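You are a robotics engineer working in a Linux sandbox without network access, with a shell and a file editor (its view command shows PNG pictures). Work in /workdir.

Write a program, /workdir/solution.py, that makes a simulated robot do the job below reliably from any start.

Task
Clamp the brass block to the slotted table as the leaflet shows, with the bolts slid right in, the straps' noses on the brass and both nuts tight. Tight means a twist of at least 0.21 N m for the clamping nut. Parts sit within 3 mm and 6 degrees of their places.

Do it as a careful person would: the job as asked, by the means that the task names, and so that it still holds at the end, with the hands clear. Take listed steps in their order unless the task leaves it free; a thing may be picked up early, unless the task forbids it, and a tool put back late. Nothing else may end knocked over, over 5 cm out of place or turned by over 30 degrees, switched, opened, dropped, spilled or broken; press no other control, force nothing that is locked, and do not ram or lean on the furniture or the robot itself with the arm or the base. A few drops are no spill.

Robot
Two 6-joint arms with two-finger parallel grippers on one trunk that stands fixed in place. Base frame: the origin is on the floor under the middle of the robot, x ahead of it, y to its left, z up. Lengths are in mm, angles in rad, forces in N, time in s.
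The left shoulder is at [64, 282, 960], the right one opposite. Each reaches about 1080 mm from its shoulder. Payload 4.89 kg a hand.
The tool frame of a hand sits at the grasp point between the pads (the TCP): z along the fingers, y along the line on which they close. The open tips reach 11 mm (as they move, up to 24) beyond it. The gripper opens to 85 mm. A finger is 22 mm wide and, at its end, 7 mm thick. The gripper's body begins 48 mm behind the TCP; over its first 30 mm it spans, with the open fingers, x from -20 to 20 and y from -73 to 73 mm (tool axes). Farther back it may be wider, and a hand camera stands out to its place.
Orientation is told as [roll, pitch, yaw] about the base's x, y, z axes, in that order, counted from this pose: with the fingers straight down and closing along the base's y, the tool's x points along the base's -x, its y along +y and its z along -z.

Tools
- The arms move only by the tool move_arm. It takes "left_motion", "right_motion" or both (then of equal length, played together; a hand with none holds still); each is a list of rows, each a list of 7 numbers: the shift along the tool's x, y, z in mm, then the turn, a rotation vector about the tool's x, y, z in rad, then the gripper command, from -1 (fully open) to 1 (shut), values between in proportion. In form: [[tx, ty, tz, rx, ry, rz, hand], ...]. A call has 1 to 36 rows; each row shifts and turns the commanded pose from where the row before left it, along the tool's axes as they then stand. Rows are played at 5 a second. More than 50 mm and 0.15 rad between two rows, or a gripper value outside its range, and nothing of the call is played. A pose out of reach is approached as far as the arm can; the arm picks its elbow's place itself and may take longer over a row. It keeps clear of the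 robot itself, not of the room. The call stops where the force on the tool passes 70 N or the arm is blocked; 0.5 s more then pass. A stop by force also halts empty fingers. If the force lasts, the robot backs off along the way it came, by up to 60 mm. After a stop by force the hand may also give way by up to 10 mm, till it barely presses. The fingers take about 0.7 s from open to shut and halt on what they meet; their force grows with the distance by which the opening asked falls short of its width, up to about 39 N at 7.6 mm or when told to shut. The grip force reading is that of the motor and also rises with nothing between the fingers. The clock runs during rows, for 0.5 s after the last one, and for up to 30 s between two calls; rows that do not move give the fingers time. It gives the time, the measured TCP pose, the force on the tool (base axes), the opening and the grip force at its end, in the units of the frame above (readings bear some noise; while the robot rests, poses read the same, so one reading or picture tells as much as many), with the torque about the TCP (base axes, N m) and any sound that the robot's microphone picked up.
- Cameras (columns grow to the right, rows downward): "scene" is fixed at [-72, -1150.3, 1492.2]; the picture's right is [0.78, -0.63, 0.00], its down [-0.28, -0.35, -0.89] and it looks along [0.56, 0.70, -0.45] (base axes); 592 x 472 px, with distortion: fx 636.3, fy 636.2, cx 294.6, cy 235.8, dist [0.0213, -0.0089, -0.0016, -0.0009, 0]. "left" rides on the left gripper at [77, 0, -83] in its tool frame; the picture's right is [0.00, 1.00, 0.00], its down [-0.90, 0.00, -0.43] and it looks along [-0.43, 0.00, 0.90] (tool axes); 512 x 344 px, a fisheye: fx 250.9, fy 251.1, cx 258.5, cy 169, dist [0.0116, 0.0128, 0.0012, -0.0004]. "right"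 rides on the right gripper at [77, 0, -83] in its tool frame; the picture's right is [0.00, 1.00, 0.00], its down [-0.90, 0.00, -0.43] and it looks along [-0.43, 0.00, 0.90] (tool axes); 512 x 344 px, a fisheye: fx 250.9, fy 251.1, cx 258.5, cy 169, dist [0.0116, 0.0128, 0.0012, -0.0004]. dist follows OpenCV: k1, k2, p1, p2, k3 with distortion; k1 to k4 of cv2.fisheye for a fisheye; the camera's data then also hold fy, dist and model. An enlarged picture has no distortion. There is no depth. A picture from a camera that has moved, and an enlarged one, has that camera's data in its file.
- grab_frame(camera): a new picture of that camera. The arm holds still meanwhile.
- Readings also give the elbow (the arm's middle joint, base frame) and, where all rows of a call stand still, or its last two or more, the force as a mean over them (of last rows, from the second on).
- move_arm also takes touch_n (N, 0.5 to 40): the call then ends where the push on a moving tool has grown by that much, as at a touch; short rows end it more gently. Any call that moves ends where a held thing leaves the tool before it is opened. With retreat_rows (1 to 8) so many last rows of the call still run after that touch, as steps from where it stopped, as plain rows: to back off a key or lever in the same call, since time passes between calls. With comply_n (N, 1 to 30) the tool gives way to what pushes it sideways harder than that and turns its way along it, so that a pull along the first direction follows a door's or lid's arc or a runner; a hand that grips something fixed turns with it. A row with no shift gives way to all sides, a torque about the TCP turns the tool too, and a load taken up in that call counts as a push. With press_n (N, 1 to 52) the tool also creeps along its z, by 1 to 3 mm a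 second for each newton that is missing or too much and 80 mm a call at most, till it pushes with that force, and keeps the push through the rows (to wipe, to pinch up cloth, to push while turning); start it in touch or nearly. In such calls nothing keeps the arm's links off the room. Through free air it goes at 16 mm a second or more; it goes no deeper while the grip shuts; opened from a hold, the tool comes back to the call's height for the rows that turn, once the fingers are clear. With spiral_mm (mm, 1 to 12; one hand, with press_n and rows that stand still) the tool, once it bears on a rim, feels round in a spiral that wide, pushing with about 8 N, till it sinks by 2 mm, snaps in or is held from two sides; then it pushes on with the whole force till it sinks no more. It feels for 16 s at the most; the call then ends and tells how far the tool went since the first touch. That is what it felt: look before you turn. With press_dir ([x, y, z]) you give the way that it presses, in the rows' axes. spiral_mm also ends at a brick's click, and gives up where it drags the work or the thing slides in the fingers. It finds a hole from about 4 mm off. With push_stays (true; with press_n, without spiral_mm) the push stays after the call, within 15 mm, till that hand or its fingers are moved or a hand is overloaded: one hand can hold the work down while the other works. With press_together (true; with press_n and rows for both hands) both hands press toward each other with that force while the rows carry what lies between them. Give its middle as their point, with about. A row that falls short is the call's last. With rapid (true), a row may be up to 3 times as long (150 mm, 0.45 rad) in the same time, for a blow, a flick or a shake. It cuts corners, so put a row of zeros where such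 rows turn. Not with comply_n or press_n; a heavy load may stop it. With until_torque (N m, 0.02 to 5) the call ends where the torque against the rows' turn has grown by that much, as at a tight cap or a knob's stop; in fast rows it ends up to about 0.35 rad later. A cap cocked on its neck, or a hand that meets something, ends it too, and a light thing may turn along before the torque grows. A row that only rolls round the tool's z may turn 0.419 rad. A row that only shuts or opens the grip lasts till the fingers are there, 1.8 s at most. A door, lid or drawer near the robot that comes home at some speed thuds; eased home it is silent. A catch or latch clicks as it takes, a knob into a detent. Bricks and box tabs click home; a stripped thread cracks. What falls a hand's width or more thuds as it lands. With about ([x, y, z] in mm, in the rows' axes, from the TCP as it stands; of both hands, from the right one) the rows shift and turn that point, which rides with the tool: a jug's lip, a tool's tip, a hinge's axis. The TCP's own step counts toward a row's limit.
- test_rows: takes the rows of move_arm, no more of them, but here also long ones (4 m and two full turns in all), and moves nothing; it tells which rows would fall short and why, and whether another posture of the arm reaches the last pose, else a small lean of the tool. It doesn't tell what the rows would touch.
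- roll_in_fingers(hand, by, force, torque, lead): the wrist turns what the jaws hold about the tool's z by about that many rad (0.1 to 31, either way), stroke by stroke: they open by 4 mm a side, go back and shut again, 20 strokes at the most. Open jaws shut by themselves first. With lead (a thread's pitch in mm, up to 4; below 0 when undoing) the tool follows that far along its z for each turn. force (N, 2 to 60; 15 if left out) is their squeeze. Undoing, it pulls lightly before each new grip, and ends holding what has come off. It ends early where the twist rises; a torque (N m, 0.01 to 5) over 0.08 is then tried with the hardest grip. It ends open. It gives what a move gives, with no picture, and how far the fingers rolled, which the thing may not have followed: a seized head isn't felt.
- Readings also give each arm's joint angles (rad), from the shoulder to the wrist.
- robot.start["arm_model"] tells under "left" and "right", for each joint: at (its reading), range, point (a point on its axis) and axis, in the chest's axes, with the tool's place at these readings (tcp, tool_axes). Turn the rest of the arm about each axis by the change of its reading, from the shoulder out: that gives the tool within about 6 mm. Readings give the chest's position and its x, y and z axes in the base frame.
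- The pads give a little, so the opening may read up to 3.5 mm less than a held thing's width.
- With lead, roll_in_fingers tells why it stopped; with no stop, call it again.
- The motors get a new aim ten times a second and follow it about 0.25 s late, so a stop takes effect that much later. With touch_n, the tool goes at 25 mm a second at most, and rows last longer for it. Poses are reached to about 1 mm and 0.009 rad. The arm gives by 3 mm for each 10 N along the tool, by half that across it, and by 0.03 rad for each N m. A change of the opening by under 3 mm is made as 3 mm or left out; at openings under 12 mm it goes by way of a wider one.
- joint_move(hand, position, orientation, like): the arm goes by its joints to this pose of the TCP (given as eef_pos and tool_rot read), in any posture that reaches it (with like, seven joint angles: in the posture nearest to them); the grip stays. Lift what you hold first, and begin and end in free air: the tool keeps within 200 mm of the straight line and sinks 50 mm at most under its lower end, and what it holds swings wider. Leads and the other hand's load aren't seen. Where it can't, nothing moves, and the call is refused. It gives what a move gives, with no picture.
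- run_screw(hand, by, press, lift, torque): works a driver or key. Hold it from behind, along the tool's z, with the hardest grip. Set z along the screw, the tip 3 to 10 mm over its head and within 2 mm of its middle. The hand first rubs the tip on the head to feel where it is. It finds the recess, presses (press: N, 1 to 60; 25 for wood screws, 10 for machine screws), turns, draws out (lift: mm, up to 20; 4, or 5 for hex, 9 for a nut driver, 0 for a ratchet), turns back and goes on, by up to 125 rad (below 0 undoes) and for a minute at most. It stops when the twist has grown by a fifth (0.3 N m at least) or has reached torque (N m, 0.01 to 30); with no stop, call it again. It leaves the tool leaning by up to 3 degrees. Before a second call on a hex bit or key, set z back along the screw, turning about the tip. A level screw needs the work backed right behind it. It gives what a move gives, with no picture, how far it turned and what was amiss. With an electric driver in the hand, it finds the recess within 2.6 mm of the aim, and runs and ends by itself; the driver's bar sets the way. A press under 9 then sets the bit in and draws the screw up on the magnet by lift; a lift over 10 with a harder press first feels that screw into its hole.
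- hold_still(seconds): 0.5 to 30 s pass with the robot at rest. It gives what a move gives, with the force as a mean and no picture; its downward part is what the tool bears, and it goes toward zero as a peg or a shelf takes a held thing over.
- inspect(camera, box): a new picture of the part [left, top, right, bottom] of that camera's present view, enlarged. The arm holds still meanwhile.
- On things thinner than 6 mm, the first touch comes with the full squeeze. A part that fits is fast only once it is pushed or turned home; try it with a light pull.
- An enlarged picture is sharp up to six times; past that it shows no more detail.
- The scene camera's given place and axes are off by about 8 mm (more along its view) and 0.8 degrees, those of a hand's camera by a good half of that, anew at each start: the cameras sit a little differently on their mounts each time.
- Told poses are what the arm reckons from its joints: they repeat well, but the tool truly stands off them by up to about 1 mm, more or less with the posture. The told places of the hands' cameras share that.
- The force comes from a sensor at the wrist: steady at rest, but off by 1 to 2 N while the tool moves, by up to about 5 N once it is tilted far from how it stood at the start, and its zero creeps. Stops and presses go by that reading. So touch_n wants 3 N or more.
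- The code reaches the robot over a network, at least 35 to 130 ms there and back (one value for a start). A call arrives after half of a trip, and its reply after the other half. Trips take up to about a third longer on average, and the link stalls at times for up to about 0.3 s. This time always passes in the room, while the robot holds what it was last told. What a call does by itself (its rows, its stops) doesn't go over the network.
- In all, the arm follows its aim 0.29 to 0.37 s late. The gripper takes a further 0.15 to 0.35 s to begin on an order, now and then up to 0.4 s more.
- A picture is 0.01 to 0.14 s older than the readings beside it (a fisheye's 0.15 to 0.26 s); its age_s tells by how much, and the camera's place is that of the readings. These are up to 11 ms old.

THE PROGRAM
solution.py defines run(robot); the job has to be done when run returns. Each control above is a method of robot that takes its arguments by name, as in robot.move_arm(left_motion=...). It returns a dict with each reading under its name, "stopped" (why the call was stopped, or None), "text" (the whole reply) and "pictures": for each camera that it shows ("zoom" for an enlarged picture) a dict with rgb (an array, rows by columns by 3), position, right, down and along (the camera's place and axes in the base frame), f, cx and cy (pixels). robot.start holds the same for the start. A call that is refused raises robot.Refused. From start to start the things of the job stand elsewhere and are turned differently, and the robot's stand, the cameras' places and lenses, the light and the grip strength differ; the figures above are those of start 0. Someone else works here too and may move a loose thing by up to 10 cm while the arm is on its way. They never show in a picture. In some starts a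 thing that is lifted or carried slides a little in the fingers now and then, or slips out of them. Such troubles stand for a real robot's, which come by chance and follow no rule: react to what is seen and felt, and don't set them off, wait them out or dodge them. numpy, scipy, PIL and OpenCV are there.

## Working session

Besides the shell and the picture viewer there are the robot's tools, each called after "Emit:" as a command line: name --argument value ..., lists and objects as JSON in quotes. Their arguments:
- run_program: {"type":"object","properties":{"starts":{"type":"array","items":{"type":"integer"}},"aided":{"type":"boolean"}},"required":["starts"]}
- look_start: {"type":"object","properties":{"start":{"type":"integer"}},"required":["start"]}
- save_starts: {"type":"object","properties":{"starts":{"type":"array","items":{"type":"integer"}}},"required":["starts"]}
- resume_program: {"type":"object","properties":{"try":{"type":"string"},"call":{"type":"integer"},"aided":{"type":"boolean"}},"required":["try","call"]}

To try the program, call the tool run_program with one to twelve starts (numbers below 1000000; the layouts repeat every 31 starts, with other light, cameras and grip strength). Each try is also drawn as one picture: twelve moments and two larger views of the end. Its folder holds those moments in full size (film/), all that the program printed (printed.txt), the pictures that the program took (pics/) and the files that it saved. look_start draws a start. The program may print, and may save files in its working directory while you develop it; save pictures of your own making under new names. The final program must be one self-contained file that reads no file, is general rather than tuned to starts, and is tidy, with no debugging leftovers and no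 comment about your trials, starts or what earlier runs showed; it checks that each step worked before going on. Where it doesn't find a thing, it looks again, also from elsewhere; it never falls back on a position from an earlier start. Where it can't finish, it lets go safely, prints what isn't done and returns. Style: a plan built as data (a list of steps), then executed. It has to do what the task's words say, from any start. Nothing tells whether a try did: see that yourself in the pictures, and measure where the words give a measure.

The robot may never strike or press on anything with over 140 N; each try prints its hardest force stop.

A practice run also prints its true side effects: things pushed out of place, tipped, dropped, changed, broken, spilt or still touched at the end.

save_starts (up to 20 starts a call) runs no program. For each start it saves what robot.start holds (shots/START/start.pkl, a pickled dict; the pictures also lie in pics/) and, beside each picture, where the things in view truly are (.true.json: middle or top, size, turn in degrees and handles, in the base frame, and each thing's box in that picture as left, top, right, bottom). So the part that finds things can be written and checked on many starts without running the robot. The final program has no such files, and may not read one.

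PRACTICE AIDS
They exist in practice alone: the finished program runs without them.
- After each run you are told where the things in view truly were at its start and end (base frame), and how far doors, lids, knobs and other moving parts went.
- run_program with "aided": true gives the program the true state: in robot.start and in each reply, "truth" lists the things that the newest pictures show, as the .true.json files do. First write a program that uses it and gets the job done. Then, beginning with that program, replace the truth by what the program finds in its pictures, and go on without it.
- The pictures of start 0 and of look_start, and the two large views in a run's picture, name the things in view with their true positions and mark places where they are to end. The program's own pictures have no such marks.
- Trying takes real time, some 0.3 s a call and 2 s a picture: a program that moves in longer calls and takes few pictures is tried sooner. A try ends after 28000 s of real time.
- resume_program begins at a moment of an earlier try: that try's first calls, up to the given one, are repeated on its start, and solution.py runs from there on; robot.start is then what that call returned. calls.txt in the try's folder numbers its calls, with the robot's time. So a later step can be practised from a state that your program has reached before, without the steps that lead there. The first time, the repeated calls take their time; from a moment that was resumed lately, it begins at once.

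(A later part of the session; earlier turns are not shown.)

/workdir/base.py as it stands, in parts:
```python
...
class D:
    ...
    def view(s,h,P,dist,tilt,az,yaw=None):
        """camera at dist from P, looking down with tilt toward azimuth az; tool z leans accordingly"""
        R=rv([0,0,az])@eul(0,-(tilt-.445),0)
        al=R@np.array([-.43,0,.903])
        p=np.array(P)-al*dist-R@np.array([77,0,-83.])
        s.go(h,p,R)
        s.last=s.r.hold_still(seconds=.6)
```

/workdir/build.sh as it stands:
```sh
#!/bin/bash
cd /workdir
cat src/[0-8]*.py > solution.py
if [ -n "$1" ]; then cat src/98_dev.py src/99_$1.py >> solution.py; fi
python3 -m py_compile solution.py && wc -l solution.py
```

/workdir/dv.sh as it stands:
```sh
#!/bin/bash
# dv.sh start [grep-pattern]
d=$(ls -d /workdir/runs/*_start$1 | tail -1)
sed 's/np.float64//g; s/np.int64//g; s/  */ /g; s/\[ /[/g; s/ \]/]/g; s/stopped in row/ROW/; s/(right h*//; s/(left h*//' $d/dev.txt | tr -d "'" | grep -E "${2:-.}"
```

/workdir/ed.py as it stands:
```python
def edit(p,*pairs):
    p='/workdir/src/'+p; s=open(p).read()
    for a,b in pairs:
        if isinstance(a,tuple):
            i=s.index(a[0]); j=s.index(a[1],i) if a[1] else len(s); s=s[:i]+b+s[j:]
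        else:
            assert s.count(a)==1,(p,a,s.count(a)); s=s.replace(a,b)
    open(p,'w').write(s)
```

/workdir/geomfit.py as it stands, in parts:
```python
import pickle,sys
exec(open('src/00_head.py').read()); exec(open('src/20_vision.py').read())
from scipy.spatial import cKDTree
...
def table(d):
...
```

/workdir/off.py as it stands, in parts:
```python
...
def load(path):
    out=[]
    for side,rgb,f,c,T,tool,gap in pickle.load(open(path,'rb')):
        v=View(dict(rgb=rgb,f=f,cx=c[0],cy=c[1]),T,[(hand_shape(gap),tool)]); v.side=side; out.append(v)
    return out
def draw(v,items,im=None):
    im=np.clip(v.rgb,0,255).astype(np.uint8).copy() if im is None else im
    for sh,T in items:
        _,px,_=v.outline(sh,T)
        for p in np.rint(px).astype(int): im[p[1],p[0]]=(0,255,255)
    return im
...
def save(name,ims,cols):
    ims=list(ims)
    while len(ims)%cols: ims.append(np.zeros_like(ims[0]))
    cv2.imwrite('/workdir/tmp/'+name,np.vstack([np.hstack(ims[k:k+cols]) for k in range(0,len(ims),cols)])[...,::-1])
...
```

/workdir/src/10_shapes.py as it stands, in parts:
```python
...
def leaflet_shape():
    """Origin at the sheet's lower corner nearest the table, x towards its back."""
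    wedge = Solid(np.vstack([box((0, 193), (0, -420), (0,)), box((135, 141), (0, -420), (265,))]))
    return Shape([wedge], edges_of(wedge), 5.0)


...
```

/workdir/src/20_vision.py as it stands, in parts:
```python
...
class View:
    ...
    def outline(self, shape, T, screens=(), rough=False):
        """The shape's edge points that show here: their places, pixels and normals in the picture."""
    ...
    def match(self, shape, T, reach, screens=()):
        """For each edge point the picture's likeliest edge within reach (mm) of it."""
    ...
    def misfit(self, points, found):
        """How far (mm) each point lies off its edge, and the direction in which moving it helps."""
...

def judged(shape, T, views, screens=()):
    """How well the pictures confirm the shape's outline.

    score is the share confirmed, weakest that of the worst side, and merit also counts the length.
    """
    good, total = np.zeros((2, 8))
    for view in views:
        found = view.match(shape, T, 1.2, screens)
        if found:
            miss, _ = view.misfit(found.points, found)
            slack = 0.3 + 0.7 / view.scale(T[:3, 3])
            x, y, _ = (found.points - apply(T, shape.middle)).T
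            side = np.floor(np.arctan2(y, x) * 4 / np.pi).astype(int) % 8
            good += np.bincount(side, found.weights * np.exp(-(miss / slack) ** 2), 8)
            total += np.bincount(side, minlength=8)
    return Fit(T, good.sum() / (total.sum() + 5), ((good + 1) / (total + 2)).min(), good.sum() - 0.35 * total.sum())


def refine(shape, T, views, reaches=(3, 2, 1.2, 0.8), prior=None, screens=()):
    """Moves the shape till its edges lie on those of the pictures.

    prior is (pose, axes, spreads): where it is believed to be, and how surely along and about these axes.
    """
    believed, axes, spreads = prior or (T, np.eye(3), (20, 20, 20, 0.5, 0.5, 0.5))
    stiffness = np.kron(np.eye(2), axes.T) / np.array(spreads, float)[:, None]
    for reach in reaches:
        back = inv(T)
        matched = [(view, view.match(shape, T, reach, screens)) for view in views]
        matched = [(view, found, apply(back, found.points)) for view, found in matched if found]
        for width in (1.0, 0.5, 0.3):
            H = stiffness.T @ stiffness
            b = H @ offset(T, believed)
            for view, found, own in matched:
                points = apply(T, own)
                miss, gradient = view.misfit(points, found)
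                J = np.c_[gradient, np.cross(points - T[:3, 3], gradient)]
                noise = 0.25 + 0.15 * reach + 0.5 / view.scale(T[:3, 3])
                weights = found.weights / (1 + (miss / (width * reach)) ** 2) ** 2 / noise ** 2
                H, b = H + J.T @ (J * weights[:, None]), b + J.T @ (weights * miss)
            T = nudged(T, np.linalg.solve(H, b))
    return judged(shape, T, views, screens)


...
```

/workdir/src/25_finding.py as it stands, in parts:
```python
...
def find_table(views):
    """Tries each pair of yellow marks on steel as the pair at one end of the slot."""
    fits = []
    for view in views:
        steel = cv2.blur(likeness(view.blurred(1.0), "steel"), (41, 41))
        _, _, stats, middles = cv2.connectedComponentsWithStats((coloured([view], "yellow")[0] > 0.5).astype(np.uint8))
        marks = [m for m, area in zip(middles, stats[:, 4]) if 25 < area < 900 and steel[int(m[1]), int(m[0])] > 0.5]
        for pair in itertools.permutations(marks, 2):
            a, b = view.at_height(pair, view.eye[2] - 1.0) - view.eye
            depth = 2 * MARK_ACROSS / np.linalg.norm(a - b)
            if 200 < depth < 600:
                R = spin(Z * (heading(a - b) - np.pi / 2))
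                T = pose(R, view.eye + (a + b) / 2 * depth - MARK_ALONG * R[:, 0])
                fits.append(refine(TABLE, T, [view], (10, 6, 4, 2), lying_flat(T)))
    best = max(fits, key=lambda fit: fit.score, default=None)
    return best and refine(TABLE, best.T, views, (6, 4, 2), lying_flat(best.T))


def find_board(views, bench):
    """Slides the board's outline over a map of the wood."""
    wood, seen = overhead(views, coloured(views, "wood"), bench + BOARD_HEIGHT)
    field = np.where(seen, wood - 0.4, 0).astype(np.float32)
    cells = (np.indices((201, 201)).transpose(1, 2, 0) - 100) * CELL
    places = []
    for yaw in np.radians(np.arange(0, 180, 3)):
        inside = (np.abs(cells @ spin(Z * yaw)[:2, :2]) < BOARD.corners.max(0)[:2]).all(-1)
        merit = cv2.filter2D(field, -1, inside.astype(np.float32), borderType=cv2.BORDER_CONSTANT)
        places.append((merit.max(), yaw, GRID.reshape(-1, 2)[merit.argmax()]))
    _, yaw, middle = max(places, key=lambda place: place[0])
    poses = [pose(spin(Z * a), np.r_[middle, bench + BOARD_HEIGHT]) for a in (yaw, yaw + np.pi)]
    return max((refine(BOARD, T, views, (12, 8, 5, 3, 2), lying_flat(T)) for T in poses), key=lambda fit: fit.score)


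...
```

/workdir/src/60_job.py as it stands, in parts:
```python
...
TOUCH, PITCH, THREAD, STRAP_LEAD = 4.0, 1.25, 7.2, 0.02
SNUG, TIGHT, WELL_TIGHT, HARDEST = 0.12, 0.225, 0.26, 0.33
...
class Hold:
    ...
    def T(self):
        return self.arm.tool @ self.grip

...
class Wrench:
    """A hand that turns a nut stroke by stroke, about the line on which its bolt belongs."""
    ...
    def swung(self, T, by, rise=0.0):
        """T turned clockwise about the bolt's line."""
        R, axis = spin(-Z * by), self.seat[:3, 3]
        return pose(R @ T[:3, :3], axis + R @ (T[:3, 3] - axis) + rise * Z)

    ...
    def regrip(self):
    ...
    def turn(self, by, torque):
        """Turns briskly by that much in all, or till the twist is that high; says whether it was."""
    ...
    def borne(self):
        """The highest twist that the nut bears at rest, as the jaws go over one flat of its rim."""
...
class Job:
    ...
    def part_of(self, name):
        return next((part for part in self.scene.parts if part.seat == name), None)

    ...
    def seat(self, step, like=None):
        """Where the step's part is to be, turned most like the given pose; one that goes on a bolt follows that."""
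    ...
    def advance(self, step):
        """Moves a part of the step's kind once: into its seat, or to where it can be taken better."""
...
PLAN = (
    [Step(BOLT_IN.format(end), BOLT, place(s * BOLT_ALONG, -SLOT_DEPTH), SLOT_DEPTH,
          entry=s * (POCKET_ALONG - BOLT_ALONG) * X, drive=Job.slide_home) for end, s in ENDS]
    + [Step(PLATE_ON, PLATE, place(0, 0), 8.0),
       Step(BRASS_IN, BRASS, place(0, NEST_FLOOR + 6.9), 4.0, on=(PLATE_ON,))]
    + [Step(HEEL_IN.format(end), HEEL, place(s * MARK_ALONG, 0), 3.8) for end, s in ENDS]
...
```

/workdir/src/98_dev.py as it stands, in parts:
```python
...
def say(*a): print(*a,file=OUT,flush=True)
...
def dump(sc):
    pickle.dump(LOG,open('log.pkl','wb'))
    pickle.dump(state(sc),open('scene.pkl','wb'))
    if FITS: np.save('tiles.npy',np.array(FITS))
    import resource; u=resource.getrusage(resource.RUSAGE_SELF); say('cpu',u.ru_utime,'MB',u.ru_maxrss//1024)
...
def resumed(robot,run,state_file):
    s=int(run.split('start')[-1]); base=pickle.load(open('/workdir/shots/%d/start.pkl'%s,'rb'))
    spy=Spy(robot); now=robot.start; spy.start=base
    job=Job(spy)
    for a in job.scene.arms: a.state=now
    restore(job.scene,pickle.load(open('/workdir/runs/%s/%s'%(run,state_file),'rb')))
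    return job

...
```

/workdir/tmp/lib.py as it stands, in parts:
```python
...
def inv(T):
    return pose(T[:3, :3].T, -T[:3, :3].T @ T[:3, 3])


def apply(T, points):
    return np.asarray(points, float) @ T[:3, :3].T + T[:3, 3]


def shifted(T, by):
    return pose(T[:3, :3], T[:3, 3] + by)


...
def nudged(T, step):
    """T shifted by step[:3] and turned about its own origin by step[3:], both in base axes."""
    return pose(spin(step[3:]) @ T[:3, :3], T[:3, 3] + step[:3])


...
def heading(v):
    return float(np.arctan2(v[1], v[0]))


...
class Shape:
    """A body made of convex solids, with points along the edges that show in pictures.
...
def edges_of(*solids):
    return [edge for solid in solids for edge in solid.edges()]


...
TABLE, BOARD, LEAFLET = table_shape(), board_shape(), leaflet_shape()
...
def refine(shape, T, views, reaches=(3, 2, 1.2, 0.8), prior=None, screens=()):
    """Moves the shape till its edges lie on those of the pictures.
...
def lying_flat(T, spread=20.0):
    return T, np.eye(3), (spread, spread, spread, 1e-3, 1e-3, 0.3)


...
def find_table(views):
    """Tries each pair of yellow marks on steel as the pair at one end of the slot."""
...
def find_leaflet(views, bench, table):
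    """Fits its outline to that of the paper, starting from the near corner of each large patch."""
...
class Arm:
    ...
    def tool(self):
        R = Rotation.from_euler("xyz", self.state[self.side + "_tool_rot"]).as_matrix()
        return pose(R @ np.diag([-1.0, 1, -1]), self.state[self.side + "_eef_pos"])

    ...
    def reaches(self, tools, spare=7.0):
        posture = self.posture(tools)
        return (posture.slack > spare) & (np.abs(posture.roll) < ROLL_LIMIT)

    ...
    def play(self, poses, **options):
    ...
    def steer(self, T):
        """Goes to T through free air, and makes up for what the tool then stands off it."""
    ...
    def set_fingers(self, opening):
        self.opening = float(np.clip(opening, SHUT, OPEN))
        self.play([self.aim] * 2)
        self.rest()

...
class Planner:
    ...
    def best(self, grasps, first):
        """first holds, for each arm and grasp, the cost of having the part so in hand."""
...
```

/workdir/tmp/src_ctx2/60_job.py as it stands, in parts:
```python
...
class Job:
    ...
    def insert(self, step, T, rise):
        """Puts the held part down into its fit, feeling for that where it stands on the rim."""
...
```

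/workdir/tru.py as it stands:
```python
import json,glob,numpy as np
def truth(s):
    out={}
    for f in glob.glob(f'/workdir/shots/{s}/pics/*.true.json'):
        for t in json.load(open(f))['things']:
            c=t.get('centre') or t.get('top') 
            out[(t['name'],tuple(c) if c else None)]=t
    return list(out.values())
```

```bash
cd /workdir; cat vw.py; cat off.py; python3 vw.py 022_start5 '0 1 2 3 4 5 6 7 8' 3 400; cp tmp/v.png tmp/v5.png; python3 vw.py 022_start10 '0 1 2 3 4 5' 3 400; cp tmp/v.png tmp/v10.png
```

```text
"""vw.py run 'n n n' cols [size]: raw views"""
import sys,pickle,glob,numpy as np,cv2
d=sorted(glob.glob('/workdir/runs/'+sys.argv[1]))[-1]; L=pickle.load(open(d+'/log.pkl','rb')); size=int(sys.argv[4]) if len(sys.argv)>4 else 320
ims=[]
for n in map(int,sys.argv[2].split()):
    im=L[n][1]; o=np.zeros((512,512,3),np.uint8); o[:im.shape[0],:im.shape[1]]=im[:512,:512]; o=cv2.resize(o,(size,size),interpolation=cv2.INTER_AREA); cv2.putText(o,str(n),(3,12),0,.45,(255,255,0)); ims.append(o)
cols=int(sys.argv[3])
while len(ims)%cols: ims.append(np.zeros_like(ims[0]))
cv2.imwrite('/workdir/tmp/v.png',np.vstack([np.hstack(ims[k:k+cols]) for k in range(0,len(ims),cols)])[...,::-1])
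"""offline helpers"""
import pickle,sys,time,glob
import numpy as np,cv2
np.set_printoptions(precision=2,suppress=True,linewidth=200)
src=''.join(open(f).read() for f in sorted(glob.glob('/workdir/src/[0-8]*.py')))
open('/workdir/tmp/lib.py','w').write(src)
sys.path.insert(0,'/workdir/tmp')
from lib import *
from tru import truth
def load(path):
    out=[]
    for side,rgb,f,c,T,tool,gap in pickle.load(open(path,'rb')):
        v=View(dict(rgb=rgb,f=f,cx=c[0],cy=c[1]),T,[(hand_shape(gap),tool)]); v.side=side; out.append(v)
    return out
def draw(v,items,im=None):
    im=np.clip(v.rgb,0,255).astype(np.uint8).copy() if im is None else im
    for sh,T in items:
        _,px,_=v.outline(sh,T)
        for p in np.rint(px).astype(int): im[p[1],p[0]]=(0,255,255)
    return im
def crop(v,sh,T,size=300,pad=1.25,items=None):
    c=v.project(apply(T,sh.middle)[None])[0]; r=sh.radius*v.scale(T[:3,3])*pad; k=size/(2*r)
    M=np.array([[k,0,size/2-k*c[0]],[0,k,size/2-k*c[1]]])
    im=cv2.warpAffine(np.clip(v.rgb,0,255).astype(np.uint8),M,(size,size),flags=cv2.INTER_CUBIC)
    for s2,T2 in (items or [(sh,T)]):
        _,px,_=v.outline(s2,T2)
        for p in np.rint(px*k+M[:,2]).astype(int):
            if 0<=p[0]<size and 0<=p[1]<size: im[p[1],p[0]]=(0,255,255)
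    return im
def save(name,ims,cols):
    ims=list(ims)
    while len(ims)%cols: ims.append(np.zeros_like(ims[0]))
    cv2.imwrite('/workdir/tmp/'+name,np.vstack([np.hstack(ims[k:k+cols]) for k in range(0,len(ims),cols)])[...,::-1])
def scene(run):
    d=pickle.load(open(run+'/scene.pkl','rb')); sc=Scene.__new__(Scene)
    sc.table,sc.board,sc.leaflet,sc.bench=d['table'],d['board'],d['leaflet'],d['bench']
    sc.parts=[]
    for n,T in d['parts']:
        p=Part(next(k for k in KINDS if k.name==n)); p.T=T; sc.parts.append(p)
    sc.clutter=d['clutter']*np.float32(CLUTTER_HEIGHT); sc.bare=d['bare']
    class R: start=pickle.load(open('/workdir/shots/0/start.pkl','rb'))
    sc.arms=Arm(R,'right'),Arm(R,'left')
    for a,m in zip(sc.arms,d['mounts']): a.mount=m
    return sc
```

View /workdir/tmp/v5.png

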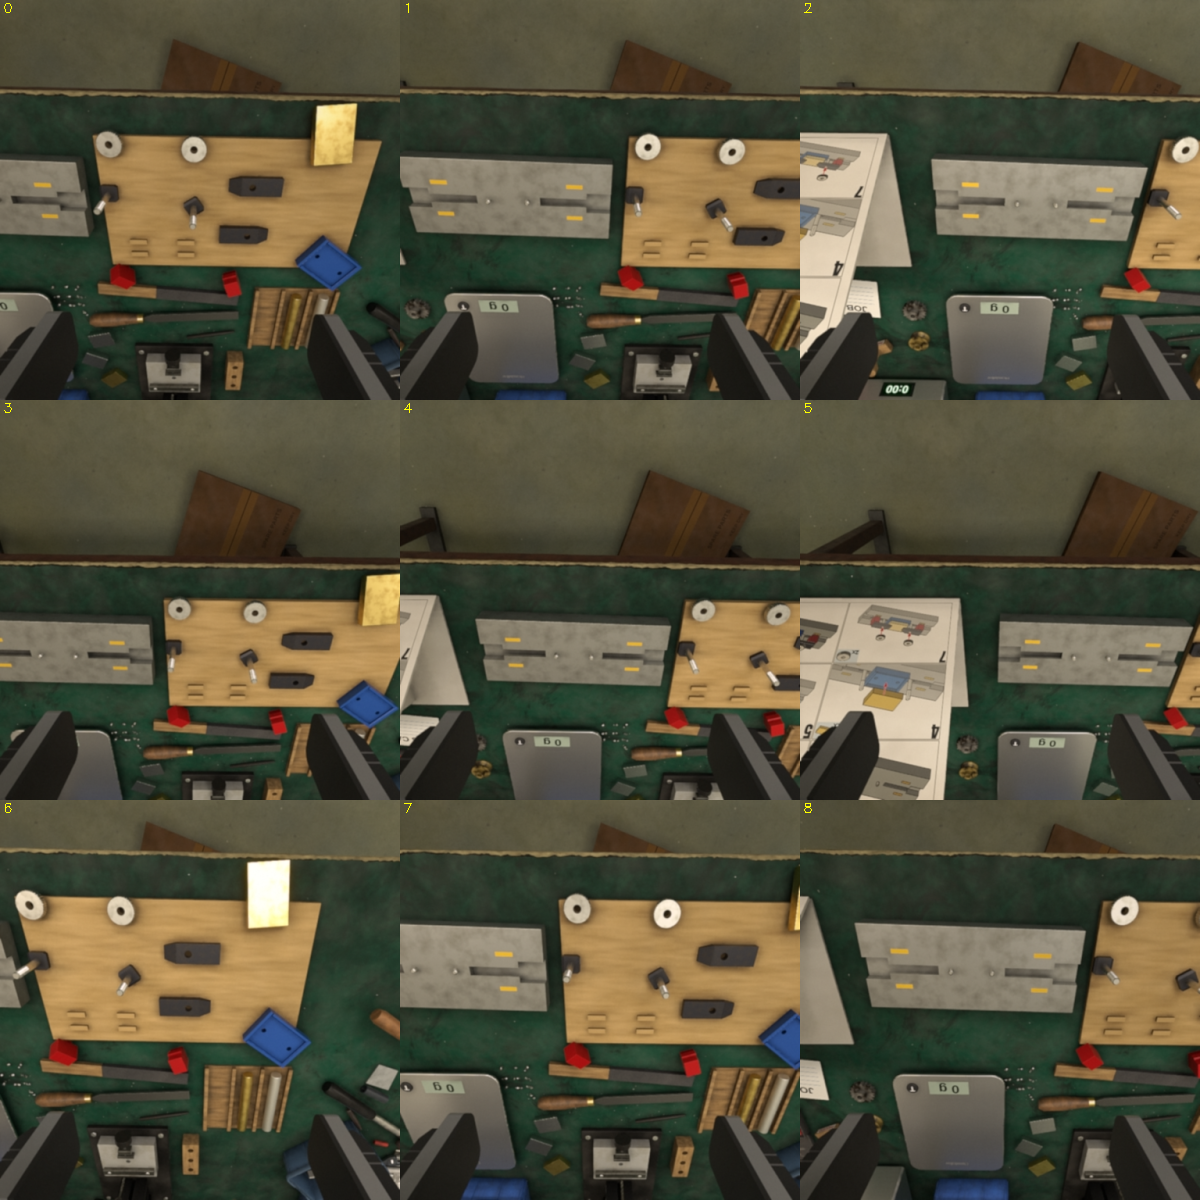

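View /workdir/tmp/v10.png

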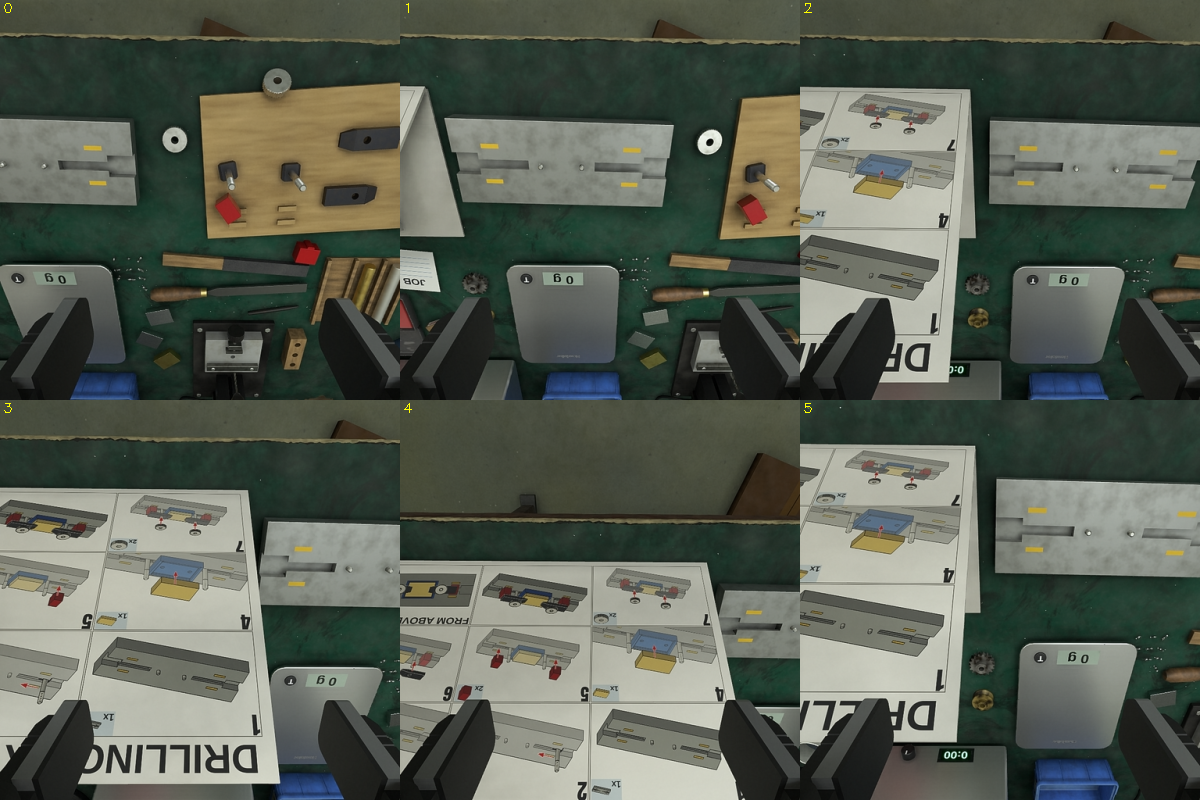

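```bash
cd /workdir; cat > tmp/s1.py <<'EOF'
import sys; sys.path.insert(0,'/workdir')
from off import *
V=load('runs/022_start5/log.pkl')
for n in (3,6,9):
    f=find_table(V[:n]); print(n, f and (f.score,f.weakest,f.T[:3,3],np.degrees(heading(f.T[:3,0]))))
f=find_table(V[:3])
for v in V[:3]:
    g=refine(TABLE,f.T,[v],(6,4,2,1),lying_flat(f.T)); print(g.score,g.T[:3,3])
ims=[draw(v,[(TABLE,f.T)]) for v in V[:3]]
W=load('runs/022_start10/log.pkl')
t=find_table(W[:3]); print(t.score,t.T[:3,3]); bench=t.T[2,3]-26
for n in (4,5,6):
    f=find_leaflet(W[:n],bench,t.T); print(n,f and (f.score,f.weakest,f.merit,f.T[:3,3],np.degrees(heading(f.T[:3,0]))))
f=find_leaflet(W[:4],bench,t.T)
ims+=[draw(v,[(LEAFLET,f.T)]) for v in W[1:4]]
save('t.png',ims,3)
EOF
python3 tmp/s1.py; ls runs/019_start5 | head -30
```

```text
3 (np.float64(0.4474492681570744), np.float64(0.3489854923322436), array([ 773.29, -335.84,  810.07]), np.float64(88.33659984579513))
6 (np.float64(0.3968262230545972), np.float64(0.3229298869279247), array([ 773.84, -336.35,  809.53]), np.float64(88.42133141169612))
9 (np.float64(0.4177959117858519), np.float64(0.315850981170111), array([ 773.78, -336.05,  809.48]), np.float64(88.60690908942276))
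0.9143922381068212 [ 770.32 -334.96  811.1 ]
0.8195272952524716 [ 772.91 -335.75  810.71]
0.8488564196962924 [ 774.7  -336.24  811.33]
0.6740231248753595 [ 730.59 -267.72  804.89]
4 (np.float64(0.33509149574634034), np.float64(0.2053195078026077), np.float64(-5.197362982205391), array([ 650.83, -415.44,  778.9 ]), np.float64(-0.4518631478713739))
5 (np.float64(0.28488074775001354), np.float64(0.0625), np.float64(-36.019166304992154), array([ 651.39, -415.32,  778.92]), np.float64(-0.5323634545227779))
6 (np.float64(0.27718574407375224), np.float64(0.0625), np.float64(-55.48200515803069), array([ 650.8 , -415.04,  778.9 ]), np.float64(-0.6008012867220633))
calls.txt
dev.txt
film
film.png
log.pkl
pics
printed.txt
scene.pkl
solution.py
state1025.pkl
state1124.pkl
state1223.pkl
state123.pkl
state1322.pkl
state155.pkl
state184.pkl
state218.pkl
state247.pkl
state279.pkl
state292.pkl
state332.pkl
state431.pkl
state530.pkl
state629.pkl
state63.pkl
state728.pkl
state827.pkl
state926.pkl
state93.pkl
tiles.npy
```

View /workdir/tmp/t.png

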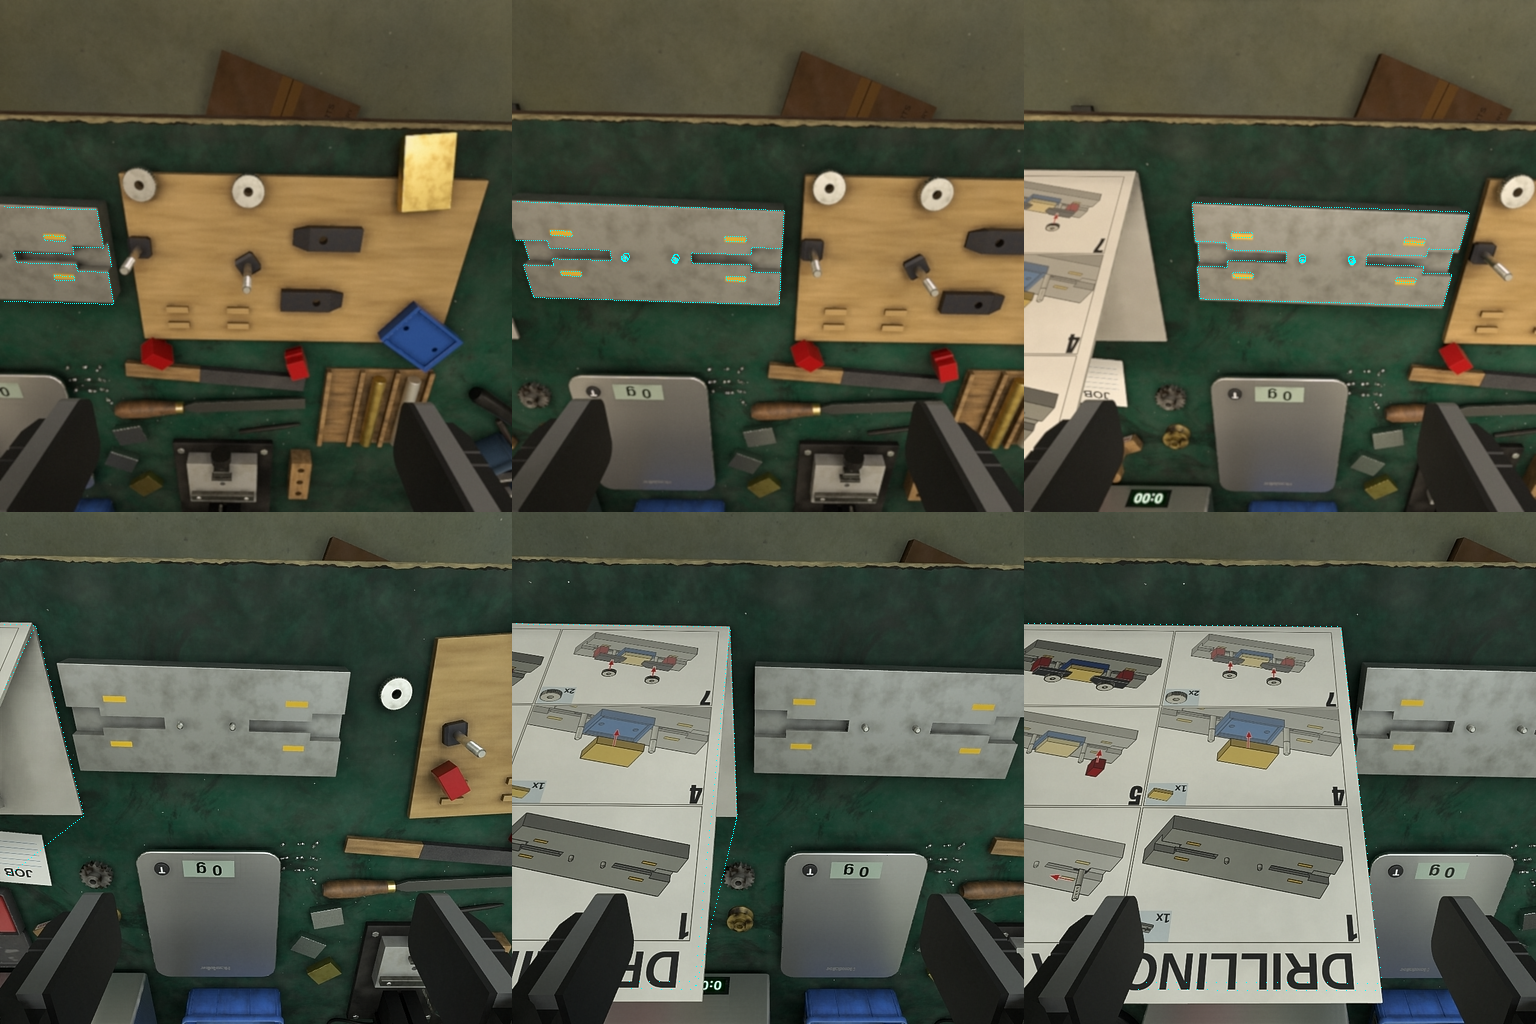

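```bash
cd /workdir; cat > tmp/e1.py <<'EOF'
import sys; sys.path.insert(0,'/workdir')
from ed import edit
edit('20_vision.py',
('''def judged(shape, T, views, screens=()):
    """How well the pictures confirm the shape's outline.
''','''def judged(shape, T, views, screens=(), play=0.0):
    """How well the pictures confirm the shape's outline, with that much play for views that may be off.
'''),
('''        found = view.match(shape, T, 1.2, screens)
        if found:
            miss, _ = view.misfit(found.points, found)
            slack = 0.3 + 0.7''','''        found = view.match(shape, T, 1.2 + 2 * play, screens)
        if found:
            miss, _ = view.misfit(found.points, found)
            slack = 0.3 + play + 0.7'''),
('''            T = nudged(T, np.linalg.solve(H, b))
    return judged(shape, T, views, screens)
''','''            T = nudged(T, np.linalg.solve(H, b))
    return judged(shape, T, views, screens, max(reaches[-1] - 1, 0))
'''))
edit('10_shapes.py',
('''    return Shape([wedge], edges_of(wedge), 5.0)
''','''    return Shape([wedge], [edge for edge in edges_of(wedge) if min(edge[0][0], edge[1][0]) < 140], 5.0)
'''))
edit('25_finding.py',
('''refine(TABLE, best.T, views, (6, 4, 2), lying_flat(best.T))''','''refine(TABLE, best.T, views, (6, 4, 3), lying_flat(best.T))'''),
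('''views, (12, 8, 5, 3, 2), lying_flat(T))''','''views, (12, 8, 5, 3), lying_flat(T))'''))
EOF
python3 tmp/e1.py; cat > tmp/s1.py <<'EOF'
import sys; sys.path.insert(0,'/workdir')
from off import *
for d in sorted(glob.glob('runs/007_*')+glob.glob('runs/019_*')+glob.glob('runs/022_*')+glob.glob('runs/014_start1')):
    try: V=load(d+'/log.pkl')
    except Exception as e: print(d,e); continue
    R=[v for v in V if v.side=='right'][:4]; L=[v for v in V if v.side=='left'][:3]; del V
    t=find_table(R[:3]); bench=t.T[2,3]-26; f=find_leaflet(R,bench,t.T); b=L and find_board(L,bench)
    print(d,'%.2f'%t.score,t.T[:3,3].round(),'| %.2f'%f.score,f.T[:3,3].round(),'%.1f'%np.degrees(heading(f.T[:3,0])),b and ('| %.2f'%b.score,b.T[:3,3].round(),round(np.degrees(heading(b.T[:3,0])))))
EOF
python3 tmp/s1.py; cat src/99_survey.py
```

```text
runs/007_start0 0.94 [ 800. -186.  806.] | 0.78 [ 703. -343.  780.] -0.3 ('| 0.86', array([814., 140., 787.]), -91)
runs/007_start11 0.93 [ 778. -232.  802.] | 0.63 [ 636. -408.  776.] 1.6 ('| 0.83', array([744.,  91., 786.]), -91)
runs/007_start13 0.93 [ 873. -256.  802.] | 0.65 [ 730. -408.  776.] -0.1 ('| 0.81', array([859.,  70., 780.]), -90)
runs/007_start15 0.93 [ 836. -149.  804.] | 0.81 [ 757. -311.  778.] -0.0 ('| 0.84', array([837., 175., 789.]), -88)
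runs/007_start19 0.93 [ 713. -352.  798.] | 0.75 [ 671. -517.  772.] 0.2 ('| 0.77', array([758., -21., 793.]), -90)
runs/007_start2 0.94 [ 777. -305.  811.] | 0.56 [ 653. -458.  785.] 0.3 ('| 0.86', array([745.,  22., 793.]), -95)
runs/007_start3 0.93 [ 916. -195.  810.] | 0.67 [ 798. -358.  784.] -0.3 ('| 0.80', array([885., 130., 788.]), -90)
runs/007_start5 0.88 [ 774. -336.  810.] | 0.46 [ 948. -303.  784.] -1.0 ('| 0.81', array([791., -14., 790.]), -90)
runs/007_start6 0.93 [ 790. -155.  811.] | 0.75 [ 703. -309.  785.] 0.1 ('| 0.87', array([790., 184., 787.]), -90)
runs/007_start7 0.94 [ 798. -355.  804.] | 0.48 [ 992. -292.  778.] 0.4 ('| 0.81', array([853.,  23., 777.]), -90)
runs/014_start1 0.95 [ 830. -210.  807.] | 0.88 [ 756. -365.  781.] -0.0 ('| 0.85', array([834., 137., 789.]), -88)
runs/019_start3 0.92 [ 916. -195.  811.] | 0.89 [ 798. -359.  785.] -0.3 ('| 0.82', array([885., 131., 788.]), -90)
runs/019_start4 0.94 [ 858. -358.  814.] | 0.84 [ 757. -509.  788.] -0.4 ('| 0.87', array([834., -22., 785.]), -90)
runs/019_start5 0.82 [ 774. -336.  810.] | 0.75 [ 700. -514.  784.] -0.2 ('| 0.81', array([791., -14., 790.]), -90)
runs/019_start6 0.92 [ 790. -155.  811.] | 0.83 [ 703. -308.  785.] -0.0 ('| 0.87', array([790., 184., 787.]), -90)
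runs/022_start10 0.92 [ 731. -268.  805.] | 0.65 [ 651. -415.  779.] -0.5 []
runs/022_start5 0.81 [ 773. -336.  810.] | 0.56 [ 698. -514.  784.] -0.1 []
runs/022_start6 0.92 [ 790. -155.  811.] | 0.82 [ 703. -308.  785.] 0.0 ('| 0.87', array([790., 184., 788.]), -90)
runs/022_start7 0.95 [ 798. -355.  803.] | 0.82 [ 747. -512.  777.] 0.3 ('| 0.81', array([854.,  23., 777.]), -90)
import pickle
def run(robot):
    LOG=[]
    for side,ys in (('right',(-340,-190,-40)),('left',(20,160,300))):
        arm=Arm(robot,side)
        ter=Terrain(780,[])
        for y in ys:
            P=np.array([850,y,790.])
            T=arm.viewpoint(P,400,.5,0)
            st=arm.follow(arm.route(ter,T),still=2)
            print(side,T[:3,3].round(),st,offset(arm.aim,arm.tool).round(3),arm.posture(np.array([T]))[:2],arm.state[side+'_joint angles'])
            v=arm.picture(P-[30,0,0],240)
            LOG.append((side,v.rgb.astype(np.uint8),v.f,v.centre,v.T,arm.tool,arm.gap))
        arm.follow(arm.route(ter,arm.home),still=2)
    pickle.dump(LOG,open('log.pkl','wb'))
```

```bash
cd /workdir; ./dv.sh 7 '^(==|!!| borne| swing|cpu)' | cut -c1-150; cat > src/99_t.py <<'EOF'
import json
def run(robot):
    run_,state_=json.load(open('/workdir/tmp/resume.json'))[:2]
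    job=resumed(robot,run_,state_); sc=job.scene
    step=next(s for s in PLAN if not job.part_of(s.name)); seat=sc.table@step.seat; yaw=np.degrees(heading(sc.table[:3,0]))
    def tell(tag):
        tr=robot.grab_frame(camera='right')['truth']; tr=tr['things'] if isinstance(tr,dict) else tr; out=[]
        for t in tr:
            c=t.get('centre') or t.get('top')
            if t['name'] in('slot bolt','strap clamp','clamping nut') and np.linalg.norm(np.array(c[:2])-seat[:2,3])<12:
                key=[k for k in t if 'turn' in k or 'yaw' in k][0]; out.append('%s %.1f %s'%(t['name'][:4],(t[key]-yaw+90)%180-90,apply(inv(seat),c).round(1)))
        say('>>',tag,sorted(out))
    sw=Wrench.swing
    def swing(self,to,rate,pitch=0.,**o):
        r=sw(self,to,rate,pitch,**o)
        if 'until_torque' in o: tell('stroke')
        return r
    Wrench.swing=swing
    ini=Wrench.__init__
    def init(self,*a): ini(self,*a); tell('on')
    Wrench.__init__=init
    try: job.advance(step); tell('end')
    except Exception: traceback.print_exc(file=OUT); OUT.flush()
    finally: dump(sc)
EOF
```

```text
== slide the first bolt in call 63 t 113.2
== slide the second bolt in call 92 t 191.3
== set the nest plate on the pins call 122 t 249.2
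== set the nest plate on the pins call 148 t 308.4
== lay the brass in the nest call 179 t 372.6
== lay the brass in the nest call 205 t 432.9
== stand the first heel block at its marks call 236 t 492.1
== stand the first heel block at its marks call 267 t 554.1
== stand the first heel block at its marks call 298 t 611.3
== stand the second heel block at its marks call 327 t 661.2
== lay the first strap on call 355 t 711.7
== lay the second strap on call 386 t 765.4
== screw the first nut tight call 419 t 836.5
 swing {until_torque: 0.12} 3.00 0.07 [-0.3 0.9 2.6] grip 32.5 29.6
 swing {until_torque: 0.12} 3.00 0.08 [0.4 3.9 1.9] grip 32.9 30.0
 swing {until_torque: 0.12} 3.00 0.04 [-0.9 3.1 1.8] grip 32.1 29.3
 swing {until_torque: 0.12} 3.00 0.06 [-0.4 3.7 -0.5] grip 33.0 29.6
 swing {until_torque: 0.12} 3.00 0.06 [-1.2 3.5 -0.2] grip 33.1 30.0
 swing {until_torque: 0.12} 3.00 0.06 [-1.9 2.1 2.1] grip 32.7 29.6
 swing {until_torque: 0.12} 3.00 0.04 [-2.2 4.3 -0.3] grip 32.9 28.9
 swing {until_torque: 0.12} 3.00 0.05 [-2.6 1.7 2.7] grip 32.7 29.6
 swing {until_torque: 0.12} 3.00 0.06 [-0.9 2.7 3.8] grip 32.7 30.0
 swing {until_torque: 0.12} 3.00 0.04 [-1.5 0.7 2.7] grip 32.6 29.6
 swing {until_torque: 0.12} 3.00 0.06 [1.9 2.4 2.] grip 33.2 29.3
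 swing {until_torque: 0.12} 3.00 0.07 [-0.8 3.1 2.] grip 32.6 29.6
 swing {until_torque: 0.12} STOP 2.03 -0.09 [-0.3 0.3 -0.3] grip 33.5 30.0
 swing {until_torque: 0.33} STOP 0.68 -0.31 [0.3 0. -0.3] grip 32.7 29.3
 swing {still: 2} 0.04 0.16 [-1.8 3.8 -0.3] grip 32.8 29.6
 swing {still: 2} 0.09 0.05 [-0.9 3.8 -0.6] grip 32.5 29.6
 swing {still: 2} 0.13 0.14 [-1.3 4. -0.4] grip 32.9 29.3
 swing {still: 2} 0.18 0.26 [-0.9 3.9 -0.4] grip 32.9 28.9
 swing {still: 2} 0.22 0.36 [-1.7 4. 0.] grip 33.3 29.3
 borne 0.33 grip 33
== screw the second nut tight call 589 t 1112.6
 swing {until_torque: 0.12} 3.00 0.07 [-1.9 -2.7 2.6] grip 32.3 29.3
 swing {until_torque: 0.12} 3.00 0.05 [-0.8 -2.5 2.6] grip 32.6 29.6
 swing {until_torque: 0.12} 3.00 0.06 [1.5 -1.3 1.7] grip 33.1 30.0
 swing {until_torque: 0.12} 3.00 0.04 [-0.1 -3. 2.2] grip 32.8 29.3
 swing {until_torque: 0.12} 3.00 0.06 [0. -0.6 -0.5] grip 32.6 29.6
 swing {until_torque: 0.12} 3.00 0.06 [1.6 -2.1 -0.5] grip 32.6 30.0
 swing {until_torque: 0.12} 3.00 0.06 [-0.4 -0.8 2.3] grip 32.8 29.3
 swing {until_torque: 0.12} 3.00 0.05 [-0.5 -2.2 2.4] grip 33.0 29.6
 swing {until_torque: 0.12} 3.00 0.06 [-0.2 -0.9 2.1] grip 32.2 30.0
 swing {until_torque: 0.12} 3.00 0.07 [1.7 -2.2 1.7] grip 32.8 29.6
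 swing {until_torque: 0.12} 3.00 0.06 [1. -1.6 2.1] grip 32.9 29.3
 swing {until_torque: 0.12} 3.00 0.07 [1.6 -2.5 2.4] grip 32.5 29.6
 swing {until_torque: 0.12} STOP 2.13 -0.07 [-0.4 -1. 0.2] grip 32.2 30.0
 swing {until_torque: 0.33} STOP 0.71 -0.26 [0. -0.1 -0.9] grip 32.7 28.9
 swing {still: 2} 0.04 0.19 [-0.3 -0.5 -0.7] grip 33.0 29.6
 swing {still: 2} 0.09 0.15 [-0.1 -0.2 -0.7] grip 32.8 29.6
 swing {still: 2} 0.13 0.06 [-0.3 0. -0.5] grip 32.9 29.3
 swing {still: 2} 0.18 0.2 [-0.3 -0.4 -0.6] grip 32.4 29.3
 swing {still: 2} 0.22 0.31 [-0.1 -0.4 -0.6] grip 32.3 29.3
 borne 0.29 grip 32
cpu 79.842523 MB 378
```

```bash
cd /workdir; echo '["022_start7","state419.pkl"]' > tmp/resume.json; ./build.sh t; grep -n . runs/022_start7/calls.txt | sed -n '417,421p' | cut -c1-150
```

```text
2020 solution.py
417:417 835.4 s move_arm
418:418 836.5 s hold_still
419:419 836.6 s inspect
420:420 842.6 s move_arm
421:421 843.7 s hold_still
```

Emit:
resume_program --try "022_start7" --call 419 --aided true

```text
start 7: the program ran to its end; ended at 1128 s after 198 calls; force stops 0; side effects: none; picture: runs/023_start7/film.png
truly, at the start (base frame, mm): slotted table middle [805.0, -358.0, 797.0], turned -86.0 degrees; nest plate middle [924.0, 146.0, 796.0], turned 89.0 degrees; brass block middle [745.0, 146.0, 795.0], turned 70.0 degrees; slot bolt middle [845.0, -36.0, 818.0], turned -90.0 degrees; heel block middle [905.0, -35.0, 805.0], turned -90.0 degrees; strap clamp middle [810.0, 53.0, 794.0], turned 90.0 degrees; slot bolt middle [845.0, -102.0, 818.0], turned -90.0 degrees; heel block middle [872.0, -169.0, 795.0], turned 12.0 degrees; strap clamp middle [880.0, 44.0, 794.0], turned -90.0 degrees; clamping nut middle [785.0, -36.0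, 795.0], turned -90.0 degrees; clamping nut middle [785.0, -102.0, 795.0], turned -90.0 degrees; leaflet middle [850.0, -725.0, 913.0], turned -90.0 degrees; digital scale tare button middle [1009.0, -430.0, 799.0], slid to -0.0 (shut 0.0, open 2.0)
truly, at the end (base frame, mm): slotted table middle [805.0, -358.0, 797.0], turned -86.0 degrees; nest plate middle [805.0, -358.0, 813.0], turned 94.0 degrees; brass block middle [805.0, -358.0, 824.0], turned -86.0 degrees; slot bolt middle [808.0, -408.0, 824.0], turned 94.0 degrees; heel block middle [811.0, -440.0, 817.0], turned 94.0 degrees; strap clamp middle [801.0, -303.0, 836.0], turned 94.0 degrees; slot bolt middle [801.0, -307.0, 824.0], turned -93.0 degrees; heel block middle [799.0, -276.0, 817.0], turned 93.0 degrees; strap clamp middle [809.0, -412.0, 836.0], turned -85.0 degrees; clamping nut middle [785.0, -36.0, 795.0], turned -90.0 degrees; clamping nut middle [801.0, -307.0, 847.0], turned 139.0 degrees; hand file middle [1038.0, -115.0, 791.0], turned 94.0 degrees; emery stick middle [991.0, -105.0, 785.0], turned 85.0 degrees; digital scale middle [1095.0, -375.0, 789.0], turned -90.0 degrees; aluminium blank middle [1095.0, -225.0, 786.0], turned -76.0 degrees; steel gear middle [1030.0, -515.0, 789.0], turned -90.0 degrees
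truly, parts that move: digital scale tare button slides from 0 (shut) to 2 (open) mm: -0 at the start, -0 to -0 on the way, -0 at the end; feed handwheel turns from 0 (shut) to 360 (open) degrees: 0 at the start, 0 to 0 on the way, 0 at the end; tailstock handwheel turns from 0 (shut) to 360 (open) degrees: -0 at the start, -0 to -0 on the way, -0 at the end; cross slide handwheel turns from 0 (shut) to 360 (open) degrees: -0 at the start, -0 to -0 on the way, -0 at the end; table clamp screw turns from 0 (shut) to 360 (open) degrees: 0 at the start, 0 to 0 on the way, 0 at the end
```

```bash
cd /workdir; ./dv.sh 7 '^(==|!!|>>| borne|Trace|  File|\w*Error)' | cut -c1-170
```

```text
== screw the first nut tight call 0 t 836.6
>> on [clam -8.0 [0.2 -0.2 15.1], slot -0.0 [0.3 -0.2 -15.9], stra 1.0 [-4.7 0.1 -3.9]]
>> stroke [clam 2.0 [-1.7 -0.1 14.1], slot -6.0 [-0.7 -0.1 -15.9], stra 1.0 [-5.8 -0.8 -3.9]]
>> stroke [clam 12.0 [-0.7 -0.1 13.1], slot -6.0 [-0.7 -0.1 -15.9], stra 1.0 [-4.7 0.1 -3.9]]
>> stroke [clam 19.0 [-0.7 -0.1 13.1], slot -6.0 [-0.7 -0.1 -15.9], stra 1.0 [-4.7 0.1 -3.9]]
>> stroke [clam 28.0 [-0.8 -1.1 12.1], slot -6.0 [-0.7 -0.1 -15.9], stra 1.0 [-4.7 0.1 -3.9]]
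>> stroke [clam 36.0 [-0.7 0.9 11.1], slot -6.0 [-0.7 0.9 -15.9], stra 1.0 [-4.7 0.1 -3.9]]
>> stroke [clam 44.0 [-0.7 -0.1 11.1], slot -6.0 [-0.7 -0.1 -15.9], stra 1.0 [-4.7 0.1 -3.9]]
>> stroke [clam 56.0 [-0.7 -0.1 10.1], slot -6.0 [-0.7 -0.1 -15.9], stra 1.0 [-4.7 0.1 -3.9]]
>> stroke [clam 64.0 [-0.8 -1.1 10.1], slot -6.0 [-0.7 -0.1 -15.9], stra 1.0 [-4.7 0.1 -3.9]]
>> stroke [clam 73.0 [-0.8 -1.1 9.1], slot -6.0 [-0.7 -0.1 -15.9], stra 1.0 [-4.7 0.1 -3.9]]
>> stroke [clam 81.0 [-0.7 -0.1 9.1], slot -6.0 [-0.7 -0.1 -15.9], stra 1.0 [-4.7 0.1 -3.9]]
>> stroke [clam 89.0 [-0.7 -0.1 8.1], slot -6.0 [-0.7 -0.1 -15.9], stra 1.0 [-4.7 0.1 -3.9]]
>> stroke [clam -82.0 [-0.7 -0.1 8.1], slot -6.0 [-0.7 -0.1 -15.9], stra 1.0 [-4.7 0.1 -3.9]]
>> stroke [clam -69.0 [-0.7 -0.1 7.1], slot -6.0 [-0.7 -0.1 -15.9], stra 1.0 [-4.7 0.1 -3.9]]
>> stroke [clam 89.0 [-0.7 -0.1 7.1], slot -6.0 [-0.7 -0.1 -15.9], stra 1.0 [-4.7 0.1 -3.9]]
>> stroke [clam 48.0 [-0.7 -0.1 7.1], slot -6.0 [-0.7 -0.1 -15.9], stra 1.0 [-4.7 0.1 -3.9]]
 borne 0.28 grip 33
>> end [clam 45.0 [-0.7 -0.1 7.1], slot -7.0 [-0.7 -0.1 -15.9], stra -0.0 [-4.7 0.1 -3.9]]
```

```bash
cd /workdir; cat > src/99_t.py <<'EOF'
import json
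def run(robot):
    run_,state_=json.load(open('/workdir/tmp/resume.json'))[:2]
    job=resumed(robot,run_,state_); sc=job.scene
    step=next(s for s in PLAN if not job.part_of(s.name)); seat=sc.table@step.seat; yaw=np.degrees(heading(sc.table[:3,0]))
    def tell(tag):
        arm=sc.arms[0]
        tr=robot.grab_frame(camera='right')['truth']; tr=tr['things'] if isinstance(tr,dict) else tr; out=[]
        for t in tr:
            c=t.get('centre') or t.get('top')
            if t['name'] in('slot bolt','strap clamp','clamping nut') and np.linalg.norm(np.array(c[:2])-seat[:2,3])<12:
                key=[k for k in t if 'turn' in k or 'yaw' in k][0]; out.append('%s %.0f'%(t['name'][:4],(t[key]-yaw+90)%180-90))
        say('>>',tag,sorted(out),arm.twist,arm.force,'z %.1f'%arm.tool[2,3])
    def tighten(w):
        arm=w.arm
        def shift(v): arm.play([arm.aim,shifted(arm.aim,v)]+[shifted(arm.aim,v)]*2)
        w.turn(60,SNUG); tell('snug')
        for n,pull in enumerate((0,3,5,7)):
            arm.set_fingers(37); w.swing(w.last,.4); arm.steer(w.swung(w.upright,w.angle,arm.aim[2,3]-w.upright[2,3])); arm.set_fingers(0)
            for k in range(8 if n==0 else 4):
                w.swing(w.angle-(.25 if n==0 else .5),.25,PITCH,still=2); tell('  back %d'%k)
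            for k in range(3):
                w.regrip(); shift(pull*Z); tell(' pull %d'%pull)
                st=w.swing(w.last,.3,PITCH,until_torque=SNUG+.03); tell(' fwd %.2f %s'%(w.angle-w.first,bool(st)))
                arm.set_fingers(37); arm.steer(w.swung(w.upright,w.angle,w.lowest-w.upright[2,3]))
                if st: break
        w.turn(2.5,HARDEST); tell('hard'); w.borne(); tell('borne')
    Wrench.tighten=tighten
    try: job.advance(step); tell('end')
    except Exception: traceback.print_exc(file=OUT); OUT.flush()
    finally: dump(sc)
EOF
./build.sh t
```

```text
2027 solution.py
```

Emit:
resume_program --try "022_start7" --call 419 --aided true

```text
start 7: the program ran to its end; ended at 1259 s after 306 calls; force stops 0; side effects: none; picture: runs/024_start7/film.png
truly, at the start (base frame, mm): slotted table middle [805.0, -358.0, 797.0], turned -86.0 degrees; nest plate middle [924.0, 146.0, 796.0], turned 89.0 degrees; brass block middle [745.0, 146.0, 795.0], turned 70.0 degrees; slot bolt middle [845.0, -36.0, 818.0], turned -90.0 degrees; heel block middle [905.0, -35.0, 805.0], turned -90.0 degrees; strap clamp middle [810.0, 53.0, 794.0], turned 90.0 degrees; slot bolt middle [845.0, -102.0, 818.0], turned -90.0 degrees; heel block middle [872.0, -169.0, 795.0], turned 12.0 degrees; strap clamp middle [880.0, 44.0, 794.0], turned -90.0 degrees; clamping nut middle [785.0, -36.0, 795.0], turned -90.0 degrees; clamping nut middle [785.0, -102.0, 795.0], turned -90.0 degrees; leaflet middle [850.0, -725.0, 913.0], turned -90.0 degrees; digital scale tare button middle [1009.0, -430.0, 799.0], slid to -0.0 (shut 0.0, open 2.0)
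truly, at the end (base frame, mm): slotted table middle [805.0, -358.0, 797.0], turned -86.0 degrees; nest plate middle [805.0, -358.0, 813.0], turned 94.0 degrees; brass block middle [805.0, -358.0, 824.0], turned -86.0 degrees; slot bolt middle [808.0, -408.0, 824.0], turned 94.0 degrees; heel block middle [811.0, -440.0, 817.0], turned 94.0 degrees; strap clamp middle [801.0, -303.0, 836.0], turned 94.0 degrees; slot bolt middle [802.0, -308.0, 824.0], turned -86.0 degrees; heel block middle [800.0, -276.0, 817.0], turned 93.0 degrees; strap clamp middle [809.0, -412.0, 836.0], turned -85.0 degrees; clamping nut middle [785.0, -36.0, 795.0], turned -90.0 degrees; clamping nut middle [802.0, -308.0, 847.0], turned 147.0 degrees; hand file middle [1038.0, -115.0, 791.0], turned 94.0 degrees; emery stick middle [991.0, -105.0, 785.0], turned 85.0 degrees; digital scale middle [1095.0, -375.0, 789.0], turned -90.0 degrees; aluminium blank middle [1095.0, -225.0, 786.0], turned -76.0 degrees; steel gear middle [1030.0, -515.0, 789.0], turned -90.0 degrees
truly, parts that move: digital scale tare button slides from 0 (shut) to 2 (open) mm: -0 at the start, -0 to -0 on the way, -0 at the end
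```

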